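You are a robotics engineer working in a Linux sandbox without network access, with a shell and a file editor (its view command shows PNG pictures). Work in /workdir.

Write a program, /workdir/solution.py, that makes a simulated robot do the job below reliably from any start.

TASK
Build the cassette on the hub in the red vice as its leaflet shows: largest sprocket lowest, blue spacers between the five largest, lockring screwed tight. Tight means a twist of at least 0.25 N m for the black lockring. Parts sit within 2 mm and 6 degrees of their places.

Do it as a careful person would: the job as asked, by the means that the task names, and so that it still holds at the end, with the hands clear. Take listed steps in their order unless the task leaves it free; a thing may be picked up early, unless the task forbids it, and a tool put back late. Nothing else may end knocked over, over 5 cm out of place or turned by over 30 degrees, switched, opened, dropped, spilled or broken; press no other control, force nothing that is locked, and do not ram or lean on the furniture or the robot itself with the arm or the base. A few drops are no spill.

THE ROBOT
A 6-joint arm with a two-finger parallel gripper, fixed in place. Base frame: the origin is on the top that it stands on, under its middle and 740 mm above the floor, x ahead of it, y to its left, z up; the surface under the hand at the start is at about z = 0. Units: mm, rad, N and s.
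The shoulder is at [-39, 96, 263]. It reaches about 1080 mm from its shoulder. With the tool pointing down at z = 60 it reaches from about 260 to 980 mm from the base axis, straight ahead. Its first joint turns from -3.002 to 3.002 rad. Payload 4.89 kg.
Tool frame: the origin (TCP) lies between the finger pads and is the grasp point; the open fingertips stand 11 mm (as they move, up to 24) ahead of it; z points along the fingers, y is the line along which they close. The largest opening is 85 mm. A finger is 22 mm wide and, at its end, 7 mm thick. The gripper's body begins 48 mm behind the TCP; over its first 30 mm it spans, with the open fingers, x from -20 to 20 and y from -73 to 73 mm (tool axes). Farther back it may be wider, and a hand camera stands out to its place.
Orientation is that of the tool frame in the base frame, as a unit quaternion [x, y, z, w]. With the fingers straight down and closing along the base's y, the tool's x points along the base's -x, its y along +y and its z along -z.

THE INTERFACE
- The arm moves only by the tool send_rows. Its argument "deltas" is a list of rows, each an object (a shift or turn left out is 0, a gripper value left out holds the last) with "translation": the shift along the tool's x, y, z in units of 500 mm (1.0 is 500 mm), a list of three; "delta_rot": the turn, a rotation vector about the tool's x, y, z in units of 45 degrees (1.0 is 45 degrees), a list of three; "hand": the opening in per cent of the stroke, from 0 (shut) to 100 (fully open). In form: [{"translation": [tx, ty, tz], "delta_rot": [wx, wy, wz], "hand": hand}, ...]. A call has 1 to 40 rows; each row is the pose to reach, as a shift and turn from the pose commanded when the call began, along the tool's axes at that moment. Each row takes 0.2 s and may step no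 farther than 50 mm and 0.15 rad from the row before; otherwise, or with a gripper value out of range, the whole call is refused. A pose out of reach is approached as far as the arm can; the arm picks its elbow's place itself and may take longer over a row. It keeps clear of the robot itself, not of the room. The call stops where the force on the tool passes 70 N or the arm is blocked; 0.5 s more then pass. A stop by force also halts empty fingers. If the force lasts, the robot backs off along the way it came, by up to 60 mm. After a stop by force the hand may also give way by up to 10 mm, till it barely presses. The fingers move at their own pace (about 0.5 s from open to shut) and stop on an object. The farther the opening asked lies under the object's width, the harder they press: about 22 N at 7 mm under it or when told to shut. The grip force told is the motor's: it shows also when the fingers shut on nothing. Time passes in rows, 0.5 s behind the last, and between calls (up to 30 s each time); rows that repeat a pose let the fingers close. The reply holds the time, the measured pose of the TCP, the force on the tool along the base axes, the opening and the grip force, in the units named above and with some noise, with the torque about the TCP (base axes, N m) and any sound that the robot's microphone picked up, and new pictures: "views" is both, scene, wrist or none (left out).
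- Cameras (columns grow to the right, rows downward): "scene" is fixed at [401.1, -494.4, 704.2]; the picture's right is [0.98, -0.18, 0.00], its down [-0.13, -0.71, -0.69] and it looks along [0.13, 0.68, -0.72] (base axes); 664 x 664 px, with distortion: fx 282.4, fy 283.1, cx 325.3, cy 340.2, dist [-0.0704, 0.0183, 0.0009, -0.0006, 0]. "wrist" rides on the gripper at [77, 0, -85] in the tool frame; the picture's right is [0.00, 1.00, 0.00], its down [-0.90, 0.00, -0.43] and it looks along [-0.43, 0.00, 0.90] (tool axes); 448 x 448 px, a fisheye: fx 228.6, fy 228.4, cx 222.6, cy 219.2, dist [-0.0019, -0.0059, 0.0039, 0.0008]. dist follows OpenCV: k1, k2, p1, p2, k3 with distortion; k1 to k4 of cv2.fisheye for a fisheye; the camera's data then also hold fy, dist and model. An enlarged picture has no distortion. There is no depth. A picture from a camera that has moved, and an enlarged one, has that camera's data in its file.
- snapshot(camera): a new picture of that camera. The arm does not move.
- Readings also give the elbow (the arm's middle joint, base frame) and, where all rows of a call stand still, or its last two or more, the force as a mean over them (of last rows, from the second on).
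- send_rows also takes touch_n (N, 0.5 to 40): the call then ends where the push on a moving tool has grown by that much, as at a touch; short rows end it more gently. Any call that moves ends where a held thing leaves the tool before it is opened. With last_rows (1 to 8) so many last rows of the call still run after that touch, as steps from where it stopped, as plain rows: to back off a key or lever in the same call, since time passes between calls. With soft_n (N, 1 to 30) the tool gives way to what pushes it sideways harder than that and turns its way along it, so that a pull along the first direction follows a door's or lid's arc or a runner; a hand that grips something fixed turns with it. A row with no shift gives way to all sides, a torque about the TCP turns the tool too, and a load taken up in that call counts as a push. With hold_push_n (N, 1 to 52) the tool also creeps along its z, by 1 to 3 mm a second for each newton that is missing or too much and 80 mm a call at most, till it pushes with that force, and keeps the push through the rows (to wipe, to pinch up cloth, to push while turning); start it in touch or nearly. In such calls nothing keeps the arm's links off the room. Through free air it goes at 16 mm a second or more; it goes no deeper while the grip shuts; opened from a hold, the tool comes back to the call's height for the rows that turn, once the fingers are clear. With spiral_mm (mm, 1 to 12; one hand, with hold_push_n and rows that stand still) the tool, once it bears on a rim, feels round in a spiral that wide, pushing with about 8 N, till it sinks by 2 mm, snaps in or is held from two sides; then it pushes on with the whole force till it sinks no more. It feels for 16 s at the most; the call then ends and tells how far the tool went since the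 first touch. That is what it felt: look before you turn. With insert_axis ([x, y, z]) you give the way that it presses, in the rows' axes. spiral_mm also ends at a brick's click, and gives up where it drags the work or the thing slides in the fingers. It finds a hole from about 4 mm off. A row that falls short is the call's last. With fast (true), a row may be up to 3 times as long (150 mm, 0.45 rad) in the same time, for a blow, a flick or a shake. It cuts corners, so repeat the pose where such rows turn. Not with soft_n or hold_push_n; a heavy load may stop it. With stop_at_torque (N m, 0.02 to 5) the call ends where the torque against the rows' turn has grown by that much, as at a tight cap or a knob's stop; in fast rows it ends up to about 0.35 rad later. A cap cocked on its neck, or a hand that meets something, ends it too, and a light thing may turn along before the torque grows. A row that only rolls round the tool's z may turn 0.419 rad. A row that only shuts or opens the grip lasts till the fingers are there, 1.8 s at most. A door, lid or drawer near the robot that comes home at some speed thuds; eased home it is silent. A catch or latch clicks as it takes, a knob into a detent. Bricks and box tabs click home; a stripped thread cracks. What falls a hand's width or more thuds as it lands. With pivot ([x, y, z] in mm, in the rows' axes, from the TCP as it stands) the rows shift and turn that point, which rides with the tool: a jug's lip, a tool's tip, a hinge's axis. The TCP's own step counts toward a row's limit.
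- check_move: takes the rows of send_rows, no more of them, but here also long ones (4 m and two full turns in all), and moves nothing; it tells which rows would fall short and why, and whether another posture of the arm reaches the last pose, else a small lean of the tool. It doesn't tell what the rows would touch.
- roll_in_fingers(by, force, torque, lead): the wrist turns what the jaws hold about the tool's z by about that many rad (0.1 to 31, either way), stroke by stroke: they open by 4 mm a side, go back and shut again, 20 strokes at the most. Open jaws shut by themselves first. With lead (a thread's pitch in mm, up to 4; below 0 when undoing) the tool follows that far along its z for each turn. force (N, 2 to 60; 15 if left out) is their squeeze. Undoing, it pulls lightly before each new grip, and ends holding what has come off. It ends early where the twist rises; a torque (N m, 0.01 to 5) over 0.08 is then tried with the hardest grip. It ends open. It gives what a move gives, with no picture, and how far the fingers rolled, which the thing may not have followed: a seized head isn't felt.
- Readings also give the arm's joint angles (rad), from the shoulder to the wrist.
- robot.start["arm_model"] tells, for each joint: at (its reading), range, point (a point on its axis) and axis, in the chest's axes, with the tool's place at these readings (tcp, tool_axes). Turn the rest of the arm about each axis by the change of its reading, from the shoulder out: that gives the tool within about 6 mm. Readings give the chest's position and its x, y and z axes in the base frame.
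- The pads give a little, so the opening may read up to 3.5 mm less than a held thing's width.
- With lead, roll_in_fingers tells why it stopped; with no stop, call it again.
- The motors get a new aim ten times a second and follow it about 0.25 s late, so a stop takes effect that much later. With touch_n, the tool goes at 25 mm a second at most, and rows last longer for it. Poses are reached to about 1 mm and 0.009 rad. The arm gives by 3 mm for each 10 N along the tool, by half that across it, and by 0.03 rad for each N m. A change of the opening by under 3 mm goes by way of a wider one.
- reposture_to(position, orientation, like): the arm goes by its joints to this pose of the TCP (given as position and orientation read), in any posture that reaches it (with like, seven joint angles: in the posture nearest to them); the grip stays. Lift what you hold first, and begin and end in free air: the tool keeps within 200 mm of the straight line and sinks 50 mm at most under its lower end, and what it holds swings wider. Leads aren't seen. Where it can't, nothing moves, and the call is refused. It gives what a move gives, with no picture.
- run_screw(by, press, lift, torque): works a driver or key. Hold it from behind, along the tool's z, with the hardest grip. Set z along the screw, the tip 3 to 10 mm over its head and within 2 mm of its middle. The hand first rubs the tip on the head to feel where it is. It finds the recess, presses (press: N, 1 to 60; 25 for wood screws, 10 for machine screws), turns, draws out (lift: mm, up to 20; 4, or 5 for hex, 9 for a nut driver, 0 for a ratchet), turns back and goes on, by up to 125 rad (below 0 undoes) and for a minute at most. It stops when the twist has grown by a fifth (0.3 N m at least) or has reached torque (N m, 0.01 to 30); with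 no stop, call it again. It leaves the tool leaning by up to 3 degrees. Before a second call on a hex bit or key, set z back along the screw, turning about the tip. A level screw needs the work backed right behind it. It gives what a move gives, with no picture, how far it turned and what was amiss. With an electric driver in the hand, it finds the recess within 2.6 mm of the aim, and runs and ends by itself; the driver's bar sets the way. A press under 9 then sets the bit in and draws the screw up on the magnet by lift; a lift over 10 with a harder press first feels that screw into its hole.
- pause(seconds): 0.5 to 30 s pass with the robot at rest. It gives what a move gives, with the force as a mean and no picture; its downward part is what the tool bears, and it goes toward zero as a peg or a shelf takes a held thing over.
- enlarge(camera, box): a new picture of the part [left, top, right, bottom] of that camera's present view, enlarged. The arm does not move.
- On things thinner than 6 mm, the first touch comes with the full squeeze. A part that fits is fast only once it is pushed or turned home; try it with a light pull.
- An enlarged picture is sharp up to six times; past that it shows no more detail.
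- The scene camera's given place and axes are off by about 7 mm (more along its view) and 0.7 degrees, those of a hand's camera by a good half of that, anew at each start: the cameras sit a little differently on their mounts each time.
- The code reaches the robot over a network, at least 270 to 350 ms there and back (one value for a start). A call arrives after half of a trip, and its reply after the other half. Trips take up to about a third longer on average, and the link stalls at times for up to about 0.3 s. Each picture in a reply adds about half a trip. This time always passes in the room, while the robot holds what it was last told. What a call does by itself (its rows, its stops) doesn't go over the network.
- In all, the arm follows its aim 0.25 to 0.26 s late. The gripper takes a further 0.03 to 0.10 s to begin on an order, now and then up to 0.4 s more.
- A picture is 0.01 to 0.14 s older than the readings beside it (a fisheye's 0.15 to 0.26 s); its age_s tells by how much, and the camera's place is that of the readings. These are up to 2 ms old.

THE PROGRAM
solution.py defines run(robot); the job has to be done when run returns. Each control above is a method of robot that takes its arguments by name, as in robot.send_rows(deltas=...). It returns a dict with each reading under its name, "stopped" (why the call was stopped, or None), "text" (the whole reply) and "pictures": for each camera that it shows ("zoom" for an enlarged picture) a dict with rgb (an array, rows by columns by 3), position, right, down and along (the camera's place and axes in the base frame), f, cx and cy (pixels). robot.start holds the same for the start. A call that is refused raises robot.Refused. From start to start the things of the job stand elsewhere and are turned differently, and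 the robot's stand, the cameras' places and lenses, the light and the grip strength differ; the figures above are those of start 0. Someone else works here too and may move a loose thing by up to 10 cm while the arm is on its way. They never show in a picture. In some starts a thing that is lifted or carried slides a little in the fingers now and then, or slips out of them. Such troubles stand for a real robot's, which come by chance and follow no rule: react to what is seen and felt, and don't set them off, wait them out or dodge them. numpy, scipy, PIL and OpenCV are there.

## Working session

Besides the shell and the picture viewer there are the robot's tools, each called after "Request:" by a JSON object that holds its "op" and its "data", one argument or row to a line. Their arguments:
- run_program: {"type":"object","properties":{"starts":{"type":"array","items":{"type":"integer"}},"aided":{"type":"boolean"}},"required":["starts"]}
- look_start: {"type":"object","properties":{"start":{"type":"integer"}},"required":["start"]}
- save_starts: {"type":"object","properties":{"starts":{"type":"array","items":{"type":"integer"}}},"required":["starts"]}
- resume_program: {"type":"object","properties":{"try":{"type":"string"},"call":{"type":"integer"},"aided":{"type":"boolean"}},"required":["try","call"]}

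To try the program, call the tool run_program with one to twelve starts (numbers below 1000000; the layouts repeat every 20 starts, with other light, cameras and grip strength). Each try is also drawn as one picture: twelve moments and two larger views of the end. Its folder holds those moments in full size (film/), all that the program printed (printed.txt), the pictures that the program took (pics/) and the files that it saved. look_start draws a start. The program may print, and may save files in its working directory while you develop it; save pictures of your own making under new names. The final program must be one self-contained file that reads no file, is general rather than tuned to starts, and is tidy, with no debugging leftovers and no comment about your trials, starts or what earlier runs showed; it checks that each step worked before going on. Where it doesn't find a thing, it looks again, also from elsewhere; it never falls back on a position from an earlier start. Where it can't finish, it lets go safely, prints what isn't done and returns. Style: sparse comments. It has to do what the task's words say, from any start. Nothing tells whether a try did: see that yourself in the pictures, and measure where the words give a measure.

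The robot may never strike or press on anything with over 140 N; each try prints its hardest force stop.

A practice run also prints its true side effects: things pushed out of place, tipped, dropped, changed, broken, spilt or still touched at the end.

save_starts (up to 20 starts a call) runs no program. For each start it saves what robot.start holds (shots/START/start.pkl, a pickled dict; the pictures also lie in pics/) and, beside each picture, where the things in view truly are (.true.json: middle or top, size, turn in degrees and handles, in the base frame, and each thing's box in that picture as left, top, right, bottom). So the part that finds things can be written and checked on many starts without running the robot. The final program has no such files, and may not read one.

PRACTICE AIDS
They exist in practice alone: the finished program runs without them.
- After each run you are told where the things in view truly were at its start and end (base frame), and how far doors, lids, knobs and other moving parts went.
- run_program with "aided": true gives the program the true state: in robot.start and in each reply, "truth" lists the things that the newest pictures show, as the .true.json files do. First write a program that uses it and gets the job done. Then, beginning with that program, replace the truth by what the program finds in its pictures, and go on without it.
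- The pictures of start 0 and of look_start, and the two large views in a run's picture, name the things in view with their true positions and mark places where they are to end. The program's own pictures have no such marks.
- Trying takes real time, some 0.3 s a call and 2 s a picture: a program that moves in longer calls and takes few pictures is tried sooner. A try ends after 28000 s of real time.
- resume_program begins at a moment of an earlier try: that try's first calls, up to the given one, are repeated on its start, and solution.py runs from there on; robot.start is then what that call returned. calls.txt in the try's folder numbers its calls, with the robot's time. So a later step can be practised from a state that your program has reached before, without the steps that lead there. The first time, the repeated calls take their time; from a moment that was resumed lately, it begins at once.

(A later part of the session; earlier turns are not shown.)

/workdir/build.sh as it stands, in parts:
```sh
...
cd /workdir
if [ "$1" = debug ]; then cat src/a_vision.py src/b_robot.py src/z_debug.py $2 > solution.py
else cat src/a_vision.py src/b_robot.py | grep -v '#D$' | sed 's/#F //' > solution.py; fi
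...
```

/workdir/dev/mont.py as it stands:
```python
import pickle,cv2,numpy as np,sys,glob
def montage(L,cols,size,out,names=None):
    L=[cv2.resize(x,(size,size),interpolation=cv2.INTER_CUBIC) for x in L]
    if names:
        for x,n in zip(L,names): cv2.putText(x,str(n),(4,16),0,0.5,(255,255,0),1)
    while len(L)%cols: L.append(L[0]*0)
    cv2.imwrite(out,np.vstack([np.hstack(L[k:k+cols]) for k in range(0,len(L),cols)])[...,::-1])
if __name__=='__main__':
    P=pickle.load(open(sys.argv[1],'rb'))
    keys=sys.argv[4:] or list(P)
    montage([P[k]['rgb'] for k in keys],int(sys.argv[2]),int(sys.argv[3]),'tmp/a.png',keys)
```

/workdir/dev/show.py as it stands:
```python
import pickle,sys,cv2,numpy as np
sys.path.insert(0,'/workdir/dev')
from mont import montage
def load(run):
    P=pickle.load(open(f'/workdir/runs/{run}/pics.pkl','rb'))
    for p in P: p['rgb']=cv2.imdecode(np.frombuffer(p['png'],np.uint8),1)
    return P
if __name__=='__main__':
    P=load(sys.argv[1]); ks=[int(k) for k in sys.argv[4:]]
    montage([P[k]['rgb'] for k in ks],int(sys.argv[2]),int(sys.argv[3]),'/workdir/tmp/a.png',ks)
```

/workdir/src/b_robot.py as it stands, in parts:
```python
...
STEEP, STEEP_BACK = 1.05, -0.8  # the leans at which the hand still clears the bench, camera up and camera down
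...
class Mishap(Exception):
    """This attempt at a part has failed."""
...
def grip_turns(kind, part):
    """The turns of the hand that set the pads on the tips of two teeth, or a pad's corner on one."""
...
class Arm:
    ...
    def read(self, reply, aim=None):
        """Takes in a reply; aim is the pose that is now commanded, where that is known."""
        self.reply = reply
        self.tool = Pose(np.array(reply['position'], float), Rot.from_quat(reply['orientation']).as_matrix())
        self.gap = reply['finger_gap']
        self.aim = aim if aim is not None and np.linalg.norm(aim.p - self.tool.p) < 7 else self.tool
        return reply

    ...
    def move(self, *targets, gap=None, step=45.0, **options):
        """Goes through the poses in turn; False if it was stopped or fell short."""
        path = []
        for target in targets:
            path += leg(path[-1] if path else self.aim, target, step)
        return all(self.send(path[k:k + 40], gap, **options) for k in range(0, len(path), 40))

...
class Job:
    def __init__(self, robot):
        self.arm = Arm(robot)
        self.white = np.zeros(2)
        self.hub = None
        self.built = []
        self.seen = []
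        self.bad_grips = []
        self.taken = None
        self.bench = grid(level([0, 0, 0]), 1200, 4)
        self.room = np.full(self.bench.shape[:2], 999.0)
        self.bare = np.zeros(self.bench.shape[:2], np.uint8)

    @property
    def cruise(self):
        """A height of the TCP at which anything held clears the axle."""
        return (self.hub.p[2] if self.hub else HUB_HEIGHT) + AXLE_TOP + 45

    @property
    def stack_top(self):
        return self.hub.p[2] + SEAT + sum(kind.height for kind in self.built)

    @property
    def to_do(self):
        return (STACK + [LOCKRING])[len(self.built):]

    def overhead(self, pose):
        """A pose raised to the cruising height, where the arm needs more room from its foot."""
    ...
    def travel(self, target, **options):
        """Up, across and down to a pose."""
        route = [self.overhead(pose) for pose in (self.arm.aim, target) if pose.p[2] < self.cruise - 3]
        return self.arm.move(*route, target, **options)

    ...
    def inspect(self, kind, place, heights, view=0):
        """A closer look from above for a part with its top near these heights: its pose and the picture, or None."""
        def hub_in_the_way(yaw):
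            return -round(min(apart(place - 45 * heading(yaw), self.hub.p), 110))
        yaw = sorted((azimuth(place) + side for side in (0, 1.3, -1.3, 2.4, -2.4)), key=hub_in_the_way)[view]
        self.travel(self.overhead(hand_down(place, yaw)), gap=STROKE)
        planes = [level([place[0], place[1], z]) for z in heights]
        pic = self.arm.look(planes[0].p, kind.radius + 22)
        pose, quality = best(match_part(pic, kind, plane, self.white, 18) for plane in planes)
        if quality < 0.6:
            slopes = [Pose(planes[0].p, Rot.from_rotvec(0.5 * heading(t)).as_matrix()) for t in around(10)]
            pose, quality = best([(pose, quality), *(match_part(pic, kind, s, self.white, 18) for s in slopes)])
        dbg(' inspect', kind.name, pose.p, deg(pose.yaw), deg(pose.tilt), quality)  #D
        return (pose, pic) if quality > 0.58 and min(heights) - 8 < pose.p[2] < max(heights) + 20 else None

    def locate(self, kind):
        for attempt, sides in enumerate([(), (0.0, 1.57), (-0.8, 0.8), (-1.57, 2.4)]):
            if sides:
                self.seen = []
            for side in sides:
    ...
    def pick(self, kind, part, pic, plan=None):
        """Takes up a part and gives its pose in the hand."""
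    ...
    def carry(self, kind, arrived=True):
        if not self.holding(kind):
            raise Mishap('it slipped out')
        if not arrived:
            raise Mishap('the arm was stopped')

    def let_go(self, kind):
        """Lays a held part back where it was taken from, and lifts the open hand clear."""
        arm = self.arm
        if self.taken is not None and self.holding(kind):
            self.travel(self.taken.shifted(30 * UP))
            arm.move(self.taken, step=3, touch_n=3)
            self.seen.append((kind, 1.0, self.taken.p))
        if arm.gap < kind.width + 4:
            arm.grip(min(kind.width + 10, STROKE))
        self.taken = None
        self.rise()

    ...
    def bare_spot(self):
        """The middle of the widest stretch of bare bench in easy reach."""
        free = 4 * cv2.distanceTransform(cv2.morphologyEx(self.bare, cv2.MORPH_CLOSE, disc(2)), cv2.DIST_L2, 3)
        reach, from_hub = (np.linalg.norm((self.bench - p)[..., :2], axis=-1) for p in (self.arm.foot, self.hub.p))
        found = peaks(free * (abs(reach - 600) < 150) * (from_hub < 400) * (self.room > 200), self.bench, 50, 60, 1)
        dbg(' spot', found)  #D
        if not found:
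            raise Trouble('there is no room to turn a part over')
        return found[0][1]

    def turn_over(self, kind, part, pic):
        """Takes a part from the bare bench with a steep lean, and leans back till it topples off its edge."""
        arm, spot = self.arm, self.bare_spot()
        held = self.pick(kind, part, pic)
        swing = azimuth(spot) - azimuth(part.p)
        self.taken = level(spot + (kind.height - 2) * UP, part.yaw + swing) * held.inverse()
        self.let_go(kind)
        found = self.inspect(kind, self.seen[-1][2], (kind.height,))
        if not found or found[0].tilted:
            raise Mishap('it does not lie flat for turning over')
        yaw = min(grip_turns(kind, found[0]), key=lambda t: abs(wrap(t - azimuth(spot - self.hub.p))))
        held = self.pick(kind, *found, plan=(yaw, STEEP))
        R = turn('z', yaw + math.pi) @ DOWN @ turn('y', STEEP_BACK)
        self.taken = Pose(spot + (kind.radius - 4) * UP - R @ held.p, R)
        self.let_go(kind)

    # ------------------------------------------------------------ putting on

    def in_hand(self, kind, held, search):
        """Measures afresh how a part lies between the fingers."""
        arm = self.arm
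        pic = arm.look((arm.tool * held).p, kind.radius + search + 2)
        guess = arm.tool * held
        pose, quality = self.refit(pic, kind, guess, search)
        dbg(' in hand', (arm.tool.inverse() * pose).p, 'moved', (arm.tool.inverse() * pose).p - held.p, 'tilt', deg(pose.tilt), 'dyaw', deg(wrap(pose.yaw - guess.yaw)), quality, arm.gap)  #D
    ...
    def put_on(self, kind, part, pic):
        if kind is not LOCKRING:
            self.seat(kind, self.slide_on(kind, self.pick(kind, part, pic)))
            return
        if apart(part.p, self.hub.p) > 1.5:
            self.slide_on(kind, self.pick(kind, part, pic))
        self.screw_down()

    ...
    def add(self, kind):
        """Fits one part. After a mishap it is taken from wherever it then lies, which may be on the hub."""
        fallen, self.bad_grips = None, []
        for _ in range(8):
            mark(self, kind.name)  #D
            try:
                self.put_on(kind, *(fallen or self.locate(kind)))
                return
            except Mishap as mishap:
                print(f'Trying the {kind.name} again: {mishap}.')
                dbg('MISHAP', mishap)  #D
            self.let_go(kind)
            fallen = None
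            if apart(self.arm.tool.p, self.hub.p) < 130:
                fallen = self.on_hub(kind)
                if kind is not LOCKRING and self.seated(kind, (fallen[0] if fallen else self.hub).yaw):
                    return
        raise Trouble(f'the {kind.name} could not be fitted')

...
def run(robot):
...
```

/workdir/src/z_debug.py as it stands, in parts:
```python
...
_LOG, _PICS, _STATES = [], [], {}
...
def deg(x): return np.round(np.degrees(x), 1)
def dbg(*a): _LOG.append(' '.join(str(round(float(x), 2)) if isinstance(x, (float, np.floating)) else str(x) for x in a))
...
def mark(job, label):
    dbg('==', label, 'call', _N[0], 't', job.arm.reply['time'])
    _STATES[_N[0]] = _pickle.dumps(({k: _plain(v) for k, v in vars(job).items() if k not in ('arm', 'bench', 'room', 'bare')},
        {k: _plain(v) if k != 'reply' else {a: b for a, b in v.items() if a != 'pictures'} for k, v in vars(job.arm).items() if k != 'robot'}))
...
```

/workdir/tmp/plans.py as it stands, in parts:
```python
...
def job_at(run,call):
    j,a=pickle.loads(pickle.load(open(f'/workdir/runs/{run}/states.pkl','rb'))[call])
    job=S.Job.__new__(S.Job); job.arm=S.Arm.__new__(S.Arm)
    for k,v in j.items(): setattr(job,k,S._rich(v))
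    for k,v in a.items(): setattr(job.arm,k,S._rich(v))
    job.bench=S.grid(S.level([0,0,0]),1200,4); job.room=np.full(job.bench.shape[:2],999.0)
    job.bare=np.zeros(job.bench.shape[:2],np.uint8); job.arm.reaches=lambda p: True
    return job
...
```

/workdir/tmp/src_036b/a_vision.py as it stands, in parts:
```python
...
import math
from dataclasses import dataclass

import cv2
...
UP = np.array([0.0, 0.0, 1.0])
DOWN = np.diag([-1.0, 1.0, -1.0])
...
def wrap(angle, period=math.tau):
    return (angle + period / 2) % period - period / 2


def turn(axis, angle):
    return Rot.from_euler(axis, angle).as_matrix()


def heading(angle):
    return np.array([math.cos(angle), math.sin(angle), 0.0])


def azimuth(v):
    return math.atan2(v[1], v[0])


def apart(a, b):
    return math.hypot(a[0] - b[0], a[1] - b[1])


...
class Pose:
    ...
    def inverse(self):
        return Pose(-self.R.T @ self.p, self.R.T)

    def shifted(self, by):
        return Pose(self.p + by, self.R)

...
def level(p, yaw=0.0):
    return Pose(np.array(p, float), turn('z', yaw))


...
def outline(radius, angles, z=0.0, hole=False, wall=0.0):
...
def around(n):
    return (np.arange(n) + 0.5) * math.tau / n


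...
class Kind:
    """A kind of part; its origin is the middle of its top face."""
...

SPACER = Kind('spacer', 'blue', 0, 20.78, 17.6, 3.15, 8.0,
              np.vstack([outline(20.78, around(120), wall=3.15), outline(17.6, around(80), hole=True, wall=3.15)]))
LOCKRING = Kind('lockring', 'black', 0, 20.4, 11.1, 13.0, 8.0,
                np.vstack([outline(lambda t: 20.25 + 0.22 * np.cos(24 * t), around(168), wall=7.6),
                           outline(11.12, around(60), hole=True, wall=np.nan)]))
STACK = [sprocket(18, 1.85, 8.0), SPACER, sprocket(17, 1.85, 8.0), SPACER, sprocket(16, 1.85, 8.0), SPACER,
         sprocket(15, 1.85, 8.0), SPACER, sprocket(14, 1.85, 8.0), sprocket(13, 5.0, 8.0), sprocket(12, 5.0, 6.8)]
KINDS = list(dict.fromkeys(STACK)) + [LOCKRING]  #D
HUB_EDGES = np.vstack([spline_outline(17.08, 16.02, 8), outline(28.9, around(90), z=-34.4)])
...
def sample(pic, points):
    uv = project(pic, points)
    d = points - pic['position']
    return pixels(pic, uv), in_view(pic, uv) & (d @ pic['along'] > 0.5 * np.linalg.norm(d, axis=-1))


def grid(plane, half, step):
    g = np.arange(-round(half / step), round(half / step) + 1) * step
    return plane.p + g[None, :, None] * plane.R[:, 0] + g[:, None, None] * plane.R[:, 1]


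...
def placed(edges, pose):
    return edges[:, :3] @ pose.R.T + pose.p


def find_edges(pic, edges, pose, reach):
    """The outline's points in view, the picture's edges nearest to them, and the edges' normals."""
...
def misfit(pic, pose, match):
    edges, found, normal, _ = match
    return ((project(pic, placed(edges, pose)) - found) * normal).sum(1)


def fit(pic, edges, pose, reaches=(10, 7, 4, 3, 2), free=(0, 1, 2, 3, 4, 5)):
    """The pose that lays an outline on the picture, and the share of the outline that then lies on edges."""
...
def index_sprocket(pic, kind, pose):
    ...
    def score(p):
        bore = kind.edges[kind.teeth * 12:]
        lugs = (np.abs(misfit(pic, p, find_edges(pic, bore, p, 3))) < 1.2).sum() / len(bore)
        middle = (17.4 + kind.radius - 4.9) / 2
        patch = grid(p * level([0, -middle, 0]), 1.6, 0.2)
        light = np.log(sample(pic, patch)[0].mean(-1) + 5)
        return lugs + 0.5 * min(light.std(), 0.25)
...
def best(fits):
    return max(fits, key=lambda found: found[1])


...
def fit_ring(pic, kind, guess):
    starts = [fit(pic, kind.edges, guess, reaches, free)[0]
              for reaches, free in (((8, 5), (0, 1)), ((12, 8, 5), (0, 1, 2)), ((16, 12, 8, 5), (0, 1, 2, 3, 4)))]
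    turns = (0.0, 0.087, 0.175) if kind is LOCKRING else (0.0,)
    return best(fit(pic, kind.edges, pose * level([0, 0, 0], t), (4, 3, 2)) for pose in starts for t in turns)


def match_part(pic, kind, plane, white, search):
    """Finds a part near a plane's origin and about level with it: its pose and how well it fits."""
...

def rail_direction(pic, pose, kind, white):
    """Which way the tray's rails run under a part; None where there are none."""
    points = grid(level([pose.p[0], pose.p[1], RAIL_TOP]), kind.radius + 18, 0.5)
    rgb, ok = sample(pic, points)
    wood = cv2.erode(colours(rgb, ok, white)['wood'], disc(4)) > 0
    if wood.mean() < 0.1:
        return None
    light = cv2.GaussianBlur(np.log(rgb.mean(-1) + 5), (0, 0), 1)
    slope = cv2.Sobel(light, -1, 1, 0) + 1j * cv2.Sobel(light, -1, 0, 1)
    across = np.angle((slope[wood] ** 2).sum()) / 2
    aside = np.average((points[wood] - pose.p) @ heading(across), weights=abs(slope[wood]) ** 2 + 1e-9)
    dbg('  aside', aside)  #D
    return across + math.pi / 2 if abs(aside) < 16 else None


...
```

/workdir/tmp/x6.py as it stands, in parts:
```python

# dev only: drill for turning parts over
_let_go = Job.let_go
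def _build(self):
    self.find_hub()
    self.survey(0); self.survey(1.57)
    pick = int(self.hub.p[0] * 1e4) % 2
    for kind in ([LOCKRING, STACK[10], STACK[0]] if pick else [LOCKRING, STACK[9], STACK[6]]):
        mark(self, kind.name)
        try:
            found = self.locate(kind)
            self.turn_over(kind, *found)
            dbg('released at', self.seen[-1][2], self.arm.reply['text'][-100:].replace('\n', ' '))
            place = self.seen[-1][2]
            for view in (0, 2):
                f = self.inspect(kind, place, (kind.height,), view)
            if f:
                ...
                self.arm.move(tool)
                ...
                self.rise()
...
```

```bash
cd /workdir; for s in 0 1 3 5 12 16; do echo "--- $s"; sed -n '/^== /,$p' runs/037_start$s/log.txt | grep -v "aside\|^ plan\|^ again\|stopped:\|^ down\|^ shut" | sed 's/-tooth sprocket//; s/released at \(\[[^]]*\]\).*\(\[pic [0-9]*\]\)/rel \1 \2/' | cut -c1-125 | awk '/^==/{n=0} {n++; if(n>3||/^==/) print}'; done
```

```text
--- 0
== lockring call 33 t 58.9 [pic 13]
 gripped 41.1 40.8 17.1 [ 0.3  -0.54 14.85] [-0.6, 0.2, 0.0]
 inspect lockring [659.94  -7.5   15.06] 14.6 1.5 0.84 [pic 16]
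 gripped 39.4 40.8 12.7 [-4.3   0.09 18.39] [0.1, -0.2, 0.2]
   SOUND ['heard: thud']
rel [660.   -24.19  26.13] [pic 17]
 inspect lockring [660.   -24.19  13.  ] 0.0 0.0 0.0 [pic 18]
 inspect lockring [660.   -24.19  13.  ] 0.0 0.0 0.0
== 12 call 69 t 159.8 [pic 19]
 gripped 49.9 49.33 17.2 [ 0.07 -0.01 14.28] [-0.4, 0.1, 0.2]
 inspect 12 [808.75 -32.16  13.65] -15.3 21.3 0.99
MISHAP it does not lie flat for turning over
== 18 call 87 t 191.8 [pic 22]
 gripped 74.1 73.99 13.0 [0.33 0.9  7.02] [-1.2, 0.8, -0.1]
 inspect 18 [644.08 111.63   3.08] -13.1 0.1 1.0 [pic 25]
 gripped 73.0 73.99 12.8 [-9.46 -0.03 13.16] [-0.2, 0.6, 1.3]
rel [643.12  96.    35.95] [pic 26]
 inspect 18 [640.83  84.88   3.24] 24.7 0.1 1.0 [pic 27]
 inspect 18 [640.83  85.57   3.39] -95.3 0.1 1.0 [pic 28]
--- 1
== lockring call 33 t 59.0 [pic 13]
 gripped 40.3 40.8 18.0 [-0.14 -0.22 14.73] [0.3, -0.5, 1.6]
 inspect lockring [469.14 468.76  14.47] 1.3 1.7 0.83 [pic 16]
 gripped 39.9 40.8 14.3 [-4.37  1.06 17.69] [-0.1, 0.0, -0.1]
rel [480.06 457.88  25.59] [pic 17]
 inspect lockring [476.63 456.99   9.2 ] 9.5 2.4 0.81 [pic 18]
 inspect lockring [477.31 457.31   5.64] 8.9 4.3 0.69 [pic 19]
== 12 call 70 t 162.3 [pic 20]
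 gripped 50.0 49.33 20.5 [-0.28 -1.32 14.07] [-0.4, 0.4, 0.7]
 inspect 12 [391.28 337.23   6.5 ] 31.8 0.2 1.0 [pic 23]
 gripped 50.6 49.33 21.8 [-7.48  0.09 17.6 ] [-0.2, -0.5, -0.1]
rel [401.4  320.84  28.43] [pic 24]
 inspect 12 [400.43 320.38   3.24] -266.2 0.2 0.59 [pic 25]
 inspect 12 [400.15 321.04   3.61] 33.8 0.0 0.59 [pic 26]
== 18 call 108 t 249.9 [pic 27]
 gripped 74.3 73.99 17.2 [-0.62  0.91  7.27] [-0.8, -0.1, -0.2]
 inspect 18 [597.34 524.77   3.25] 22.8 0.2 1.0 [pic 30]
 gripped 73.0 73.99 16.2 [-8.56 -1.02 14.29] [0.4, -0.4, 1.6]
   SOUND ['heard: thud']
rel [611.48 519.2   37.39] [pic 31]
 inspect 18 [595.44 525.31   3.06] 24.4 0.1 1.0 [pic 32]
 inspect 18 [595.29 525.83   3.12] 24.5 0.1 1.0 [pic 33]
--- 3
== lockring call 33 t 57.2 [pic 13]
 gripped 39.7 40.8 17.9 [ 0.14 -0.02 14.35] [-0.8, 0.1, 0.2]
 inspect lockring [631.71 108.57  15.55] 3.8 1.8 0.88 [pic 16]
 gripped 40.7 40.8 22.2 [-4.28  0.08 18.09] [-0.3, 0.2, 0.2]
rel [634.77  92.28  25.93] [pic 17]
 inspect lockring [635.29  93.77   9.41] 11.4 1.9 0.82 [pic 18]
 inspect lockring [636.13  94.48   7.2 ] 11.4 3.7 0.67 [pic 19]
== 12 call 70 t 156.2 [pic 20]
 gripped 49.8 49.33 22.6 [ 0.37  0.56 14.53] [-0.9, 0.1, 0.0]
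 inspect 12 [587.11 193.21   6.18] 12.6 0.2 1.0 [pic 23]
 gripped 49.7 49.33 22.2 [-6.77  0.35 17.98] [-0.8, -0.7, 3.9]
rel [582.74 175.19  29.2 ] [pic 24]
 inspect 12 [582.34 175.8    2.85] -227.6 0.2 0.6 [pic 25]
 inspect 12 [583.04 175.86   2.68] 12.2 0.5 0.65 [pic 26]
== 18 call 108 t 238.4 [pic 27]
 gripped 74.0 73.99 19.7 [ 0.12 -0.18  7.26] [0.2, -0.5, 0.5]
 inspect 18 [787.64  85.27   2.89] -10.4 0.2 1.0 [pic 30]
 gripped 73.2 73.99 13.6 [-9.1  -0.42 13.94] [-0.1, 0.4, 0.6]
   SOUND ['heard: thud']
rel [798.42  71.41  36.76] [pic 31]
 inspect 18 [786.38  84.24   2.64] -5.1 0.3 1.0 [pic 32]
 inspect 18 [786.54  84.59   2.5 ] -5.2 0.1 1.0 [pic 33]
--- 5
== lockring call 33 t 55.5 [pic 13]
 gripped 40.8 40.8 14.5 [-0.23 -0.03 14.58] [-0.4, -0.9, -0.3]
 inspect lockring [559.27  -4.63  14.77] 9.2 1.0 0.83 [pic 16]
 gripped 41.0 40.8 15.1 [-4.52 -0.44 18.16] [-0.2, 0.7, 0.6]
rel [560.   -20.17  25.81] [pic 17]
 inspect lockring [565.03 -19.77   8.39] 2.2 2.0 0.83 [pic 18]
 inspect lockring [565.64 -19.63   6.7 ] 1.9 4.8 0.74 [pic 19]
== 12 call 70 t 153.8 [pic 20]
 gripped 49.9 49.33 14.1 [-0.52  0.09 14.21] [0.3, 1.2, 0.6]
 inspect 12 [751.65 -35.71   6.74] -52.0 0.2 1.0 [pic 23]
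 gripped 49.5 49.33 14.0 [-6.62  0.2  17.51] [-0.1, -0.6, 3.3]
   SOUND ['heard: thud']
rel [762.58 -49.53  28.99] [pic 24]
 inspect 12 [762.58 -49.53   5.  ] 0.0 0.0 0.0 [pic 25]
 inspect 12 [762.58 -49.53   5.  ] 0.0 0.0 0.0
== 18 call 106 t 235.2 [pic 26]
 gripped 73.9 73.99 12.5 [0.07 1.14 6.23] [1.1, 0.7, 0.2]
 inspect 18 [547.89  99.54   3.04] -21.3 0.2 1.0 [pic 29]
 gripped 73.0 73.99 12.2 [-9.76  1.3  14.  ] [-0.2, 0.7, -0.7]
rel [550.53  83.34  36.32] [pic 30]
 inspect 18 [552.52  72.31   2.95] 59.7 0.1 1.0 [pic 31]
 inspect 18 [552.66  72.51   2.74] -260.2 0.1 1.0 [pic 32]
--- 12
== lockring call 33 t 54.5 [pic 13]
 gripped 40.3 40.8 20.0 [-0.53 -0.43 14.63] [-0.1, 0.3, -0.1]
 inspect lockring [467.83 411.54  15.37] 14.6 2.0 0.84 [pic 16]
 gripped 40.3 40.8 20.0 [-5.51  0.01 17.66] [-0.4, -0.3, -0.3]
rel [478.61 399.35  24.75] [pic 17]
 inspect lockring [477.1  399.94   9.34] 12.5 2.4 0.79 [pic 18]
 inspect lockring [477.72 400.5    6.45] 12.1 4.4 0.72 [pic 19]
== 12 call 70 t 150.5 [pic 20]
 gripped 50.0 49.33 24.7 [ 0.05  0.01 14.5 ] [-0.5, 1.0, -0.6]
 inspect 12 [392.23 304.35   6.76] 19.7 0.2 1.0 [pic 23]
 gripped 50.1 49.33 25.4 [-6.06  0.63 18.44] [-0.7, -0.8, 0.3]
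rel [397.89 287.58  30.03] [pic 24]
 inspect 12 [398.47 286.91   3.56] 79.7 0.2 0.64 [pic 25]
 inspect 12 [398.76 287.37   3.53] 79.8 0.1 0.65 [pic 26]
== 18 call 108 t 227.5 [pic 27]
 gripped 74.0 73.99 19.7 [ 0.36 -0.1   7.14] [0.5, 0.5, 0.0]
 inspect 18 [576.02 479.7    2.9 ] 39.8 0.1 1.0 [pic 30]
 gripped 73.2 73.99 14.7 [-9.19  0.1  13.25] [-0.5, -0.9, 0.1]
rel [590.92 474.5   36.21] [pic 31]
 inspect 18 [601.   471.17   2.86] -240.2 0.1 1.0 [pic 32]
 inspect 18 [600.88 471.23   3.42] -80.1 0.1 1.0 [pic 33]
--- 16
== lockring call 33 t 55.1 [pic 13]
 gripped 40.8 40.8 20.2 [ 0.22  0.53 14.66] [0.2, -1.0, -0.7]
 inspect lockring [492.32 456.51  15.61] 4.2 1.5 0.86 [pic 16]
 gripped 40.7 40.8 19.8 [-4.35  0.42 17.34] [-0.1, 0.2, 0.1]
rel [503.85 446.06  25.36] [pic 17]
 inspect lockring [503.21 446.96   9.54] 7.5 2.8 0.81 [pic 18]
 inspect lockring [503.72 447.35   4.78] 7.1 3.2 0.81
== 12 call 67 t 144.7 [pic 19]
 gripped 50.0 49.33 23.2 [-0.55  0.42 14.98] [0.0, -0.1, 0.6]
 inspect 12 [411.74 340.8    6.4 ] 38.2 0.2 1.0 [pic 22]
 gripped 50.4 49.33 25.9 [-5.84  0.07 17.32] [1.0, 0.1, 0.2]
rel [422.2  327.05  29.41] [pic 23]
 inspect 12 [423.05 327.73   4.1 ] -261.3 0.2 0.58 [pic 24]
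 inspect 12 [423.24 328.17   4.09] 68.7 0.1 0.57
== 18 call 102 t 223.6 [pic 25]
 gripped 74.0 73.99 20.6 [-0.58  0.26  7.39] [-0.5, -0.2, 2.3]
 inspect 18 [563.64 552.43   3.17] 53.4 0.1 1.0 [pic 28]
 gripped 73.2 73.99 16.9 [-9.35  0.05 13.4 ] [0.2, -0.3, 0.8]
rel [578.41 544.77  36.2 ] [pic 29]
 inspect 18 [588.23 541.2    3.19] -265.7 0.0 1.0 [pic 30]
 inspect 18 [588.16 541.62   3.12] -65.7 0.1 1.0 [pic 31]
```

```bash
cd /workdir && for s in 0 1 3 5; do echo "--- $s"; grep -B5 -A1 "SOUND" runs/037_start$s/log.txt | cut -c1-170; done; python3 - <<'E'
import sys; sys.path.insert(0,'/workdir/dev')
from show import load
from mont import montage
L=[(1,18),(1,19),(3,19),(1,23),(1,25),(1,26),(12,26),(16,24),(0,25),(0,27),(0,28),(5,29),(5,32),(12,30),(12,33),(16,31)]
P={s:load(f'037_start{s}') for s in {s for s,_ in L}}
montage([P[s][k]['rgb'] for s,k in L],4,330,'tmp/a.png',[f'{s}:{k}' for s,k in L])
E
```

```text
--- 0
 inspect lockring [659.94  -7.5   15.06] 14.6 1.5 0.84 [pic 16]
 again [660.35  -7.49  13.52] 14.0 0.9 0.68
 down [ 0.04 -0.15 -0.47] True
 gripped 39.4 40.8 12.7 [-4.3   0.09 18.39] [0.1, -0.2, 0.2]
   stopped: stopped in row 28: the held thing left the tool; the command [661.  -22.1 206.4] [-0.1, -0.1, -0.4]
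   SOUND ['heard: thud']
released at [660.   -24.19  26.13] ] chest position: [-0.0, 0.0, 262.8] chest axes: [[1.0, 0.0, 0.0], [0.0, 1.0, 0.0], [0.0, 0.0, 1.0]] [pic 17]
--- 1
   stopped: stopped in row 5: the force on the tool changed by as much a [606.3 523.9  15.9] [0.0, -0.7, 0.1]
 down [ 2.97  1.16 -3.17] False
 gripped 73.0 73.99 16.2 [-8.56 -1.02 14.29] [0.4, -0.4, 1.6]
   stopped: None [603.6 525.3 202.9] [0.2, -0.1, -1.0]
   stopped: None [602.2 524.2 200. ] [0.2, -0.1, -0.5]
   SOUND ['heard: thud']
released at [611.48 519.2   37.39] 6] chest position: [0.2, 0.0, 263.1] chest axes: [[1.0, 0.0, 0.0], [0.0, 1.0, 0.0], [0.0, 0.0, 1.0]] [pic 31]
--- 3
   stopped: stopped in row 5: the force on the tool changed by as much a [792.8  80.3  16.2] [0.2, -0.3, 0.7]
 down [ 4.1   0.41 -2.04] False
 gripped 73.2 73.99 13.6 [-9.1  -0.42 13.94] [-0.1, 0.4, 0.6]
   stopped: None [792.   81.3 206.7] [-0.3, -0.5, -0.7]
   stopped: None [790.2  81.3 203.3] [0.5, 0.3, -0.4]
   SOUND ['heard: thud']
released at [798.42  71.41  36.76] ion: [-0.1, -0.0, 262.8] chest axes: [[1.0, 0.0, 0.0], [0.0, 1.0, 0.0], [0.0, 0.0, 1.0]] heard: thud [pic 31]
--- 5
 again [752.67 -36.23   5.93] -52.1 0.0 1.0
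 down [0.3  0.09 0.67] True
 gripped 49.5 49.33 14.0 [-6.62  0.2  17.51] [-0.1, -0.6, 3.3]
 shut 0.17 24.6
   stopped: stopped in row 38: the held thing left the tool; the command [761.5 -48.1 206.2] [0.3, -1.4, -1.0]
   SOUND ['heard: thud']
released at [762.58 -49.53  28.99]  chest position: [-0.2, -0.2, 263.2] chest axes: [[1.0, 0.0, 0.0], [0.0, 1.0, 0.0], [0.0, 0.0, 1.0]] [pic 24]
```

View /workdir/tmp/a.png

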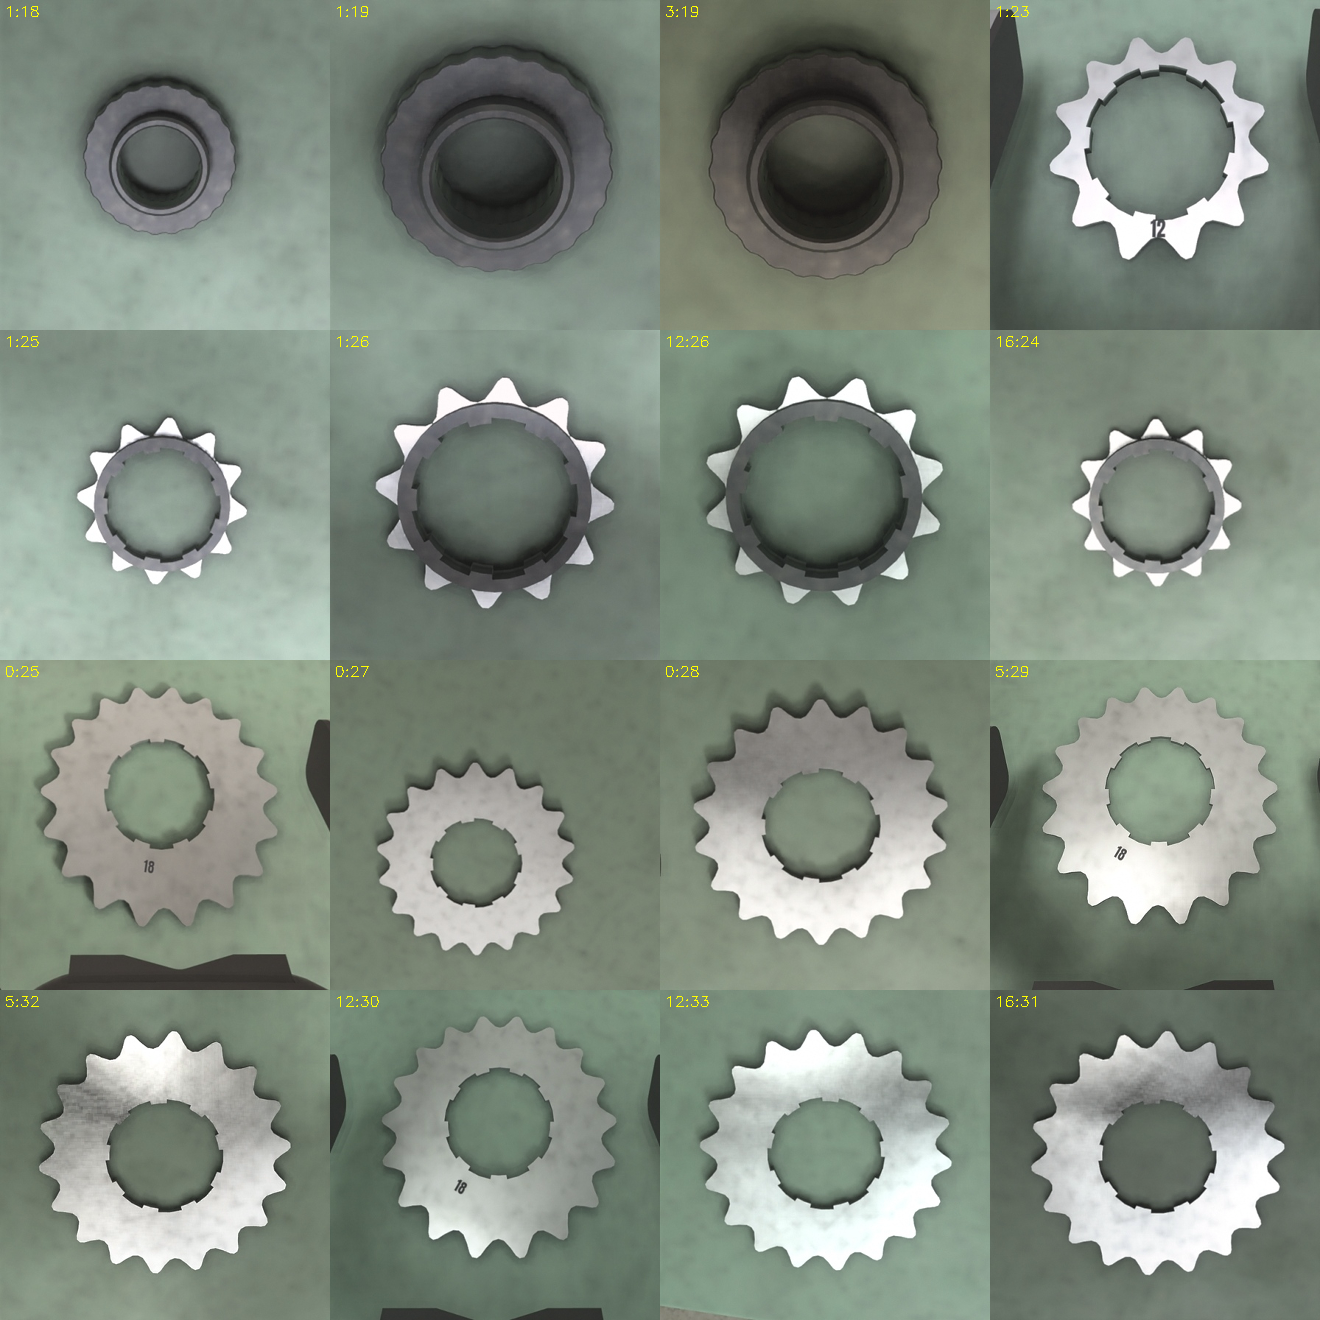

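```bash
cd /workdir && cat > tmp/collar.py <<'E'
import sys; sys.path.insert(0,'/workdir/tmp')
from plans import *
import dataclasses,re
from scipy import ndimage as ndi
np.set_printoptions(precision=2,suppress=True,linewidth=200)
for kind,h,cases in ((S.LOCKRING,7.6,[(1,18,476.6,457),(1,19,476.6,457),(3,19,635.3,93.8),(5,19,565,-19.8),(12,19,477,400)]),(S.STACK[-1],1.85,[(1,25,400.4,320.4),(1,26,400.4,320.4),(12,26,398.5,287),(3,26,582.5,175.8)])):
    for s,k,x,y in cases:
        pic=load(f'037_start{s}')[k]; rise=kind.height-h
        pose,q=S.match_part(pic,kind,S.level([x,y,h+1]),np.zeros(2),6)
        pose,q=S.fit(pic,kind.rim,pose,(4,3,2))
        out=[]
        for r in np.arange(kind.bore+.6,kind.bore+4.6,0.3):
            e=S.outline(r,S.around(90),rise,wall=rise if len(sys.argv)>1 else 0)
            m=S.find_edges(pic,e,pose,2); out.append((np.abs(S.misfit(pic,pose,m))<1).sum()/90)
        print(kind.name[:4],s,k,pose.p,round(q,2),np.array(out))
    print(np.arange(kind.bore+.6,kind.bore+4.6,0.3))
E
python3 tmp/collar.py; python3 tmp/collar.py wall
```

```text
lock 1 18 [477.8  457.04   4.48] 0.88 [0.76 0.   0.   0.3  0.94 0.02 0.66 0.42 0.13 0.18 0.2  0.08 0.18 0.16]
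lock 1 19 [476.99 457.48   6.95] 0.73 [0.46 0.04 0.28 0.22 0.41 0.04 0.68 0.13 0.21 0.32 0.17 0.24 0.21 0.08]
lock 3 19 [636.41  94.15   7.3 ] 0.81 [0.42 0.03 0.19 0.31 0.41 0.47 0.32 0.14 0.21 0.14 0.11 0.22 0.1  0.07]
lock 5 19 [565.63 -19.31   7.8 ] 0.72 [0.36 0.09 0.16 0.34 0.37 0.49 0.33 0.17 0.12 0.19 0.21 0.23 0.14 0.12]
lock 12 19 [476.74 400.98   8.83] 0.79 [0.21 0.03 0.02 0.6  0.28 0.54 0.43 0.09 0.12 0.2  0.18 0.19 0.14 0.12]
[11.7 12.  12.3 12.6 12.9 13.2 13.5 13.8 14.1 14.4 14.7 15.  15.3 15.6]
12-t 1 25 [400.17 321.03   3.54] 0.94 [0.62 0.14 0.04 0.06 0.06 0.07 0.07 0.08 0.08 0.79 0.66 0.33 0.33 0.26]
12-t 1 26 [400.52 320.79   2.37] 0.86 [0.6  0.02 0.06 0.   0.06 0.03 0.02 0.07 0.11 0.16 0.84 0.39 0.2  0.18]
12-t 12 26 [398.52 287.26   2.87] 0.87 [0.61 0.02 0.01 0.   0.   0.02 0.04 0.02 0.06 0.17 0.83 0.33 0.16 0.17]
12-t 3 26 [582.98 175.67   2.34] 0.83 [0.49 0.17 0.09 0.02 0.02 0.03 0.02 0.06 0.13 0.07 0.74 0.44 0.32 0.26]
[17.4 17.7 18.  18.3 18.6 18.9 19.2 19.5 19.8 20.1 20.4 20.7 21.  21.3]
lock 1 18 [477.8  457.04   4.48] 0.88 [0.69 0.12 0.09 0.4  0.73 0.17 0.78 0.32 0.12 0.27 0.12 0.01 0.07 0.11]
lock 1 19 [476.99 457.48   6.95] 0.73 [0.62 0.13 0.1  0.2  0.66 0.29 0.66 0.18 0.18 0.16 0.21 0.19 0.1  0.07]
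lock 3 19 [636.41  94.15   7.3 ] 0.81 [0.4  0.1  0.17 0.33 0.53 0.53 0.28 0.19 0.18 0.1  0.13 0.23 0.11 0.12]
lock 5 19 [565.63 -19.31   7.8 ] 0.72 [0.42 0.19 0.16 0.26 0.51 0.67 0.28 0.26 0.14 0.17 0.13 0.3  0.09 0.14]
lock 12 19 [476.74 400.98   8.83] 0.79 [0.38 0.12 0.07 0.33 0.49 0.68 0.26 0.21 0.11 0.19 0.11 0.21 0.07 0.09]
[11.7 12.  12.3 12.6 12.9 13.2 13.5 13.8 14.1 14.4 14.7 15.  15.3 15.6]
12-t 1 25 [400.17 321.03   3.54] 0.94 [0.46 0.08 0.02 0.02 0.04 0.07 0.06 0.18 0.29 0.79 0.79 0.21 0.21 0.22]
12-t 1 26 [400.52 320.79   2.37] 0.86 [0.43 0.01 0.08 0.02 0.03 0.   0.07 0.14 0.32 0.09 0.97 0.21 0.21 0.18]
12-t 12 26 [398.52 287.26   2.87] 0.87 [0.48 0.01 0.01 0.   0.   0.03 0.03 0.02 0.32 0.13 0.98 0.16 0.17 0.14]
12-t 3 26 [582.98 175.67   2.34] 0.83 [0.37 0.13 0.07 0.04 0.01 0.03 0.03 0.06 0.28 0.02 0.93 0.24 0.32 0.24]
[17.4 17.7 18.  18.3 18.6 18.9 19.2 19.5 19.8 20.1 20.4 20.7 21.  21.3]
```

```bash
cd /workdir && python3 - <<'E'
a=open('src/a_vision.py').read()
def rep(x,y):
    global a
    assert a.count(x)==1,x
    a=a.replace(x,y)
rep("from dataclasses import dataclass\n","from dataclasses import dataclass, replace\n")
rep('''SPACER = Kind('spacer',''','''def face_down(kind, plate, collar):
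    """The shape of a part that lies on its face, with the collar of its underside uppermost."""
    edges, rise = kind.edges.copy(), kind.height - plate
    edges[np.hypot(edges[:, 0], edges[:, 1]) < kind.bore + 1.5, 2] = rise
    return replace(kind, height=plate, edges=np.vstack([edges, outline(collar, around(120), rise, wall=rise)]))


SPACER = Kind('spacer',''')
rep('''KINDS = list''','''FACE_DOWN = {LOCKRING: face_down(LOCKRING, 7.6, 13.2), **{kind: face_down(kind, 1.85, 20.4) for kind in STACK[-2:]}}
KINDS = list''')
rep("if kind is LOCKRING else (0.0,)","if kind is not SPACER else (0.0,)")
rep('''        middle = (17.4 + kind.radius - 4.9) / 2
        patch = grid(p * level([0, -middle, 0]), 1.6, 0.2)
''','''        patch = grid(p * level([0, -kind.number, 0]), 1.6, 0.2)
''')
rep('''    @property
    def rest(self):''','''    @property
    def number(self):
        """How far from its middle a sprocket's number is printed."""
        return (self.radius + 12.5) / 2

    @property
    def rest(self):''')
rep('''def rail_direction(''','''def ink(pic, kind, pose):
    """How much darker than the steel beside them the darkest fine strokes on a sprocket's face are."""
    points = np.array([placed(outline(kind.number + r, around(720)), pose) for r in np.linspace(-1.2, 1.2, 7)])
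    light = ndi.uniform_filter1d(np.log(sample(pic, points)[0].mean(-1) + 5), 3, 1, mode='wrap')
    strokes = (ndi.grey_closing(light, (1, 21), mode='wrap') - light).mean(0)
    strokes = ndi.uniform_filter1d(strokes, 15, mode='wrap')
    return float(strokes.max() - np.median(strokes))


def upside_down(pic, kind, pose):
    """Whether a part shows its collar or, if it is a plain sprocket, shows no number."""
    if kind in FACE_DOWN:
        wrong, right = (fit(pic, shape.edges, pose, (4, 3, 2))[1] for shape in (FACE_DOWN[kind], kind))
        dbg('  sides', wrong, right)  #D
        return wrong > right
    if kind.teeth: dbg('  ink', ink(pic, kind, pose))  #D
    return kind is not SPACER and ink(pic, kind, pose) < 0.06


def rail_direction(''')
open('src/a_vision.py','w').write(a)
a=open('src/b_robot.py').read()
rep('''        pose, quality = best(match_part(pic, kind, plane, self.white, 18) for plane in planes)
        if quality < 0.6:
            slopes = [Pose(planes[0].p, Rot.from_rotvec(0.5 * heading(t)).as_matrix()) for t in around(10)]
            pose, quality = best([(pose, quality), *(match_part(pic, kind, s, self.white, 18) for s in slopes)])
''','''        slopes = [Pose(planes[0].p, Rot.from_rotvec(0.5 * heading(t)).as_matrix()) for t in around(10)]
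        fits = []
        for guesses in (planes, slopes):
            for shape in dict.fromkeys([kind, FACE_DOWN.get(kind, kind)]):
                fits += [match_part(pic, shape, guess, self.white, 18) for guess in guesses]
            pose, quality = best(fits)
            if quality >= 0.6:
                break
''')
rep('''            self.travel(self.taken.shifted(30 * UP))
            arm.move(self.taken, step=3, touch_n=3)
''','''            if apart(arm.aim.p, self.taken.p) > 3:
                self.travel(self.taken.shifted(30 * UP))
            arm.move(self.taken, step=3, touch_n=3)
''')
rep('''        """Lays a held part back where it was taken from, and lifts the open hand clear."""''','''        """Lays a held part down at its resting place, and lifts the open hand clear."""''')
a=a.replace('self.taken','self.resting')
i=a.index('    def turn_over('); j=a.index('    # ------------------------------------------------------------ putting on')
a=a[:i]+'''    def turn_over(self, kind, part, pic):
        """Takes a part from the bare bench with a steep lean, and leans back till it topples off its edge."""
        arm, spot, shape = self.arm, self.bare_spot(), FACE_DOWN.get(kind, kind)
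        held = self.pick(shape, part, pic)
        swing = azimuth(spot) - azimuth(part.p)
        self.resting = level(spot + (shape.height - 2) * UP, part.yaw + swing) * held.inverse()
        self.let_go(kind)
        part, pic = self.inspect(kind, spot, (shape.height,)) or (None, None)
        if part is None or part.tilted or not upside_down(pic, kind, part):
            raise Mishap('it has moved')
        # The wrist swings out sideways, away from the hub.
        aside = azimuth(spot) + math.copysign(math.pi / 2, wrap(azimuth(spot) - azimuth(self.hub.p)))
        yaw = min(grip_turns(shape, part), key=lambda t: abs(wrap(t - aside)))
        held = self.pick(shape, part, pic, (yaw, STEEP))
        R = turn('z', yaw + math.pi) @ DOWN @ turn('y', STEEP_BACK)
        on_edge = Pose(spot + (kind.radius - 4) * UP - R @ held.p, R)
        self.carry(kind, arm.move(arm.aim.shifted(30 * UP), on_edge.shifted(25 * UP)))
        self.resting = on_edge
        self.let_go(kind)

'''+a[j:]
rep('''                self.put_on(kind, *(fallen or self.locate(kind)))
                return
''','''                part, pic = fallen or self.locate(kind)
                if attempt and upside_down(pic, kind, part):
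                    self.turn_over(kind, part, pic)
                    raise Mishap('it lay upside down')
                self.put_on(kind, part, pic)
                return
''')
rep('''        for _ in range(8):
            mark(''','''        for attempt in range(10):
            mark(''')
rep("(abs(reach - 600) < 150)","(abs(reach - 570) < 130)")
open('src/b_robot.py','w').write(a)
E
./build.sh debug
cat > tmp/sides.py <<'E'
import sys,re,glob,os,pickle; sys.path.insert(0,'/workdir/tmp')
from plans import *
from multiprocessing import Pool
FL={('037_start%d'%s,k) for s,ks in {0:(26,27),1:(17,18,24,25),3:(17,18,24,25),5:(17,18,30,31),12:(17,18,24,25,31,32),16:(17,18,23,24,29,30)}.items() for k in ks}|{('036_start6',129)}
def one(run):
    L=open(f'/workdir/runs/{run}/log.txt').read(); P=load(run); out=[]; last=None
    call=int(re.search(r'== .* call (\d+)',L).group(1)); job=job_at(run,call); job.travel=lambda *a,**k:True
    job.arm.foot=np.array([60.,0,0]); mish=False
    for l in L.split('\n'):
        if l.startswith('== '): first=True
        m=re.match(r' inspect (.*?) \[(.*?)\] (\S+) (\S+) (\S+)',l)
        if m and float(m.group(5))>0.5:
            kind=next(k for k in S.KINDS if k.name==m.group(1)); p=np.array(m.group(2).split(),float)
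            odd=float(m.group(4))>4 or abs(p[2]-kind.rest-1.5)>3.5
            if kind is not S.SPACER and (odd or run[:3]=='037' or kind in S.FACE_DOWN or kind is S.STACK[8] or kind is S.STACK[0]):
                job.arm.look=lambda *a:P[last]; S._LOG.clear()
                f=job.inspect(kind,p,(p[2],))
                if f:
                    u=S.upside_down(f[1],kind,f[0])
                    out.append((run,last,kind.name[:2],(run,last) in FL,u,round(f[0].p[2]),S.deg(f[0].tilt),S._LOG[-1].split()[1:],S.ink(f[1],kind,f[0]) if kind.teeth else 0))
                else: out.append((run,last,kind.name[:2],(run,last) in FL,None,round(p[2]),m.group(4),[],0))
        ks=re.findall(r'\[pic (\d+)\]',l)
        if ks: last=int(ks[-1])
    return out
if __name__=='__main__':
    runs=[os.path.basename(r) for pat in sys.argv[1:] for r in sorted(glob.glob(f'/workdir/runs/{pat}_*'))]
    R=[]
    with Pool(2) as p:
        for o in p.imap(one,runs): R+=o
    pickle.dump(R,open('/workdir/tmp/sides.pkl','wb'))
    for r in R:
        if r[3] or r[4] is not False: print(r)
    ok=[r for r in R if not r[3] and r[4] is False]
    print(len(ok),'right way up'); print('least ink',sorted((round(r[8],3),r[0],r[1],r[2],r[5]) for r in ok if len(r[7])==1)[:8])
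    print('least margin',sorted((round(float(r[7][1])-float(r[7][0]),2),r[0],r[1],r[2],r[5]) for r in ok if len(r[7])==2)[:8])
E
time python3 tmp/sides.py 037 036 030 029
```

```text
('037_start0', 22, '18', False, True, 17, np.float64(0.7), ['0.06'], 0.055037785321474075)
('037_start0', 26, '18', True, True, 3, np.float64(0.1), ['0.02'], 0.024502944201231003)
('037_start0', 27, '18', True, True, 3, np.float64(0.1), ['0.02'], 0.023572126403450966)
('037_start1', 17, 'lo', True, False, 9, np.float64(2.2), ['0.72', '0.78'], 0)
('037_start1', 18, 'lo', True, False, 5, np.float64(2.4), ['0.75', '0.83'], 0)
('037_start1', 24, '12', True, True, 3, np.float64(0.2), ['0.92', '0.64'], 0.026044972240924835)
('037_start1', 25, '12', True, True, 3, np.float64(0.5), ['0.91', '0.6'], 0.035074129700660706)
('037_start12', 17, 'lo', True, False, 9, np.float64(2.0), ['0.66', '0.76'], 0)
('037_start12', 18, 'lo', True, False, 6, np.float64(4.4), ['0.63', '0.71'], 0)
('037_start12', 24, '12', True, True, 3, np.float64(0.4), ['0.91', '0.67'], 0.024791598320007324)
('037_start12', 25, '12', True, True, 3, np.float64(0.4), ['0.89', '0.66'], 0.049275610595941544)
('037_start12', 31, '18', True, True, 3, np.float64(0.1), ['0.03'], 0.02979353815317154)
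('037_start12', 32, '18', True, True, 3, np.float64(0.1), ['0.02'], 0.023337913677096367)
('037_start16', 17, 'lo', True, False, 9, np.float64(2.6), ['0.74', '0.78'], 0)
('037_start16', 18, 'lo', True, True, 5, np.float64(3.8), ['0.73', '0.72'], 0)
('037_start16', 23, '12', True, True, 3, np.float64(0.4), ['0.9', '0.59'], 0.029566209763288498)
('037_start16', 24, '12', True, True, 3, np.float64(0.2), ['0.91', '0.56'], 0.0633530244231224)
('037_start16', 29, '18', True, True, 3, np.float64(0.1), ['0.03'], 0.025227149948477745)
('037_start16', 30, '18', True, True, 3, np.float64(0.1), ['0.01'], 0.009601633995771408)
('037_start3', 17, 'lo', True, False, 9, np.float64(1.7), ['0.73', '0.81'], 0)
('037_start3', 18, 'lo', True, False, 8, np.float64(4.1), ['0.63', '0.72'], 0)
('037_start3', 24, '12', True, True, 2, np.float64(0.2), ['0.88', '0.63'], 0.033538080751895905)
('037_start3', 25, '12', True, True, 2, np.float64(0.4), ['0.86', '0.69'], 0.024995997548103333)
('037_start5', 17, 'lo', True, False, 8, np.float64(2.0), ['0.72', '0.82'], 0)
('037_start5', 18, 'lo', True, False, 7, np.float64(4.5), ['0.67', '0.75'], 0)
('037_start5', 30, '18', True, True, 3, np.float64(0.1), ['0.03'], 0.027792539447546005)
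('037_start5', 31, '18', True, True, 3, np.float64(0.1), ['0.02'], 0.02005326934158802)
('036_start6', 129, 'lo', True, False, 9, np.float64(1.4), ['0.7', '0.78'], 0)
('030_start1000', 13, '18', False, True, 17, np.float64(0.7), ['0.04'], 0.03569810092449188)
('030_start1004', 58, '14', False, None, 145, '13.1', [], 0)
('029_start123', 20, '18', False, True, 3, np.float64(0.3), ['0.06'], 0.05995091795921326)
('029_start123', 44, '17', False, None, 17, '22.6', [], 0)
('029_start123', 56, '17', False, True, 17, np.float64(22.6), ['0.03'], 0.02980310097336769)
('029_start123', 68, '17', False, True, 16, np.float64(22.5), ['0.03'], 0.03116610459983349)
('029_start123', 79, '17', False, True, 17, np.float64(21.1), ['0.03'], 0.03273900970816612)
('029_start123', 89, '17', False, True, 17, np.float64(21.2), ['0.03'], 0.031779929995536804)
('029_start123', 96, '17', False, True, 17, np.float64(22.6), ['0.03'], 0.025281302630901337)
('029_start123', 108, '17', False, True, 17, np.float64(22.7), ['0.03'], 0.029430236667394638)
('029_start123', 119, '17', False, None, 17, '21.1', [], 0)
('029_start123', 125, '17', False, True, 17, np.float64(22.6), ['0.03'], 0.02690274640917778)
('029_start134', 30, '18', False, None, 146, '18.1', [], 0)
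190 right way up
least ink [(0.061, '036_start17', 13, '18', 18), (0.061, '037_start0', 24, '18', 3), (0.062, '030_start1008', 13, '18', 17), (0.062, '030_start1010', 13, '18', 17), (0.068, '036_start12', 13, '18', 17), (0.07, '030_start1009', 13, '18', 17), (0.07, '036_start19', 13, '18', 17), (0.07, '037_start1', 29, '18', 3)]
least margin [(0.03, '036_start6', 139, 'lo', 157), (0.2, '036_start16', 143, 'lo', 14), (0.21, '036_start12', 106, 'lo', 14), (0.24, '030_start1011', 80, 'lo', 15), (0.24, '037_start16', 13, 'lo', 15), (0.25, '037_start12', 13, 'lo', 14), (0.26, '030_start1010', 68, 'lo', 15), (0.27, '030_start1002', 68, 'lo', 14)]
real	1m50.694s
user	3m15.149s
sys	0m1.291s
```

```bash
cd /workdir && cat > tmp/glyph.py <<'E'
import sys,re; sys.path.insert(0,'/workdir/tmp')
from plans import *
from mont import montage
ims=[];labs=[]
for run in ('030_start1000','030_start1008'):
    L=open(f'/workdir/runs/{run}/log.txt').read().split('\n'); P=load(run); last=None
    for l in L:
        m=re.match(r' inspect (.*?sprocket) \[(.*?)\] (\S+) (\S+) (\S+)',l)
        if m and float(m.group(5))>0.8:
            kind=next(k for k in S.KINDS if k.name==m.group(1)); p=np.array(m.group(2).split(),float)
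            pose,q=S.match_part(P[last],kind,S.level(p),np.zeros(2),3)
            if kind.teeth>13:
                g=S.grid(pose*S.level([0,-22,0]),10,0.1); im=S.sample(P[last],g)[0].clip(0,255).astype(np.uint8).copy()
                im[int(100-(kind.number-22)*10),:30]=(255,0,0); im[100,-30:]=(0,0,255)
                ims.append(im); labs.append(kind.name[:2])
        ks=re.findall(r'\[pic (\d+)\]',l)
        if ks: last=int(ks[-1])
P=load('029_start123')
for k in (56,79,125,20): ims.append(P[k]['rgb']); labs.append(k)
montage(ims,5,260,'/workdir/tmp/a.png',labs)
E
python3 tmp/glyph.py
```

```text
(no output)
```

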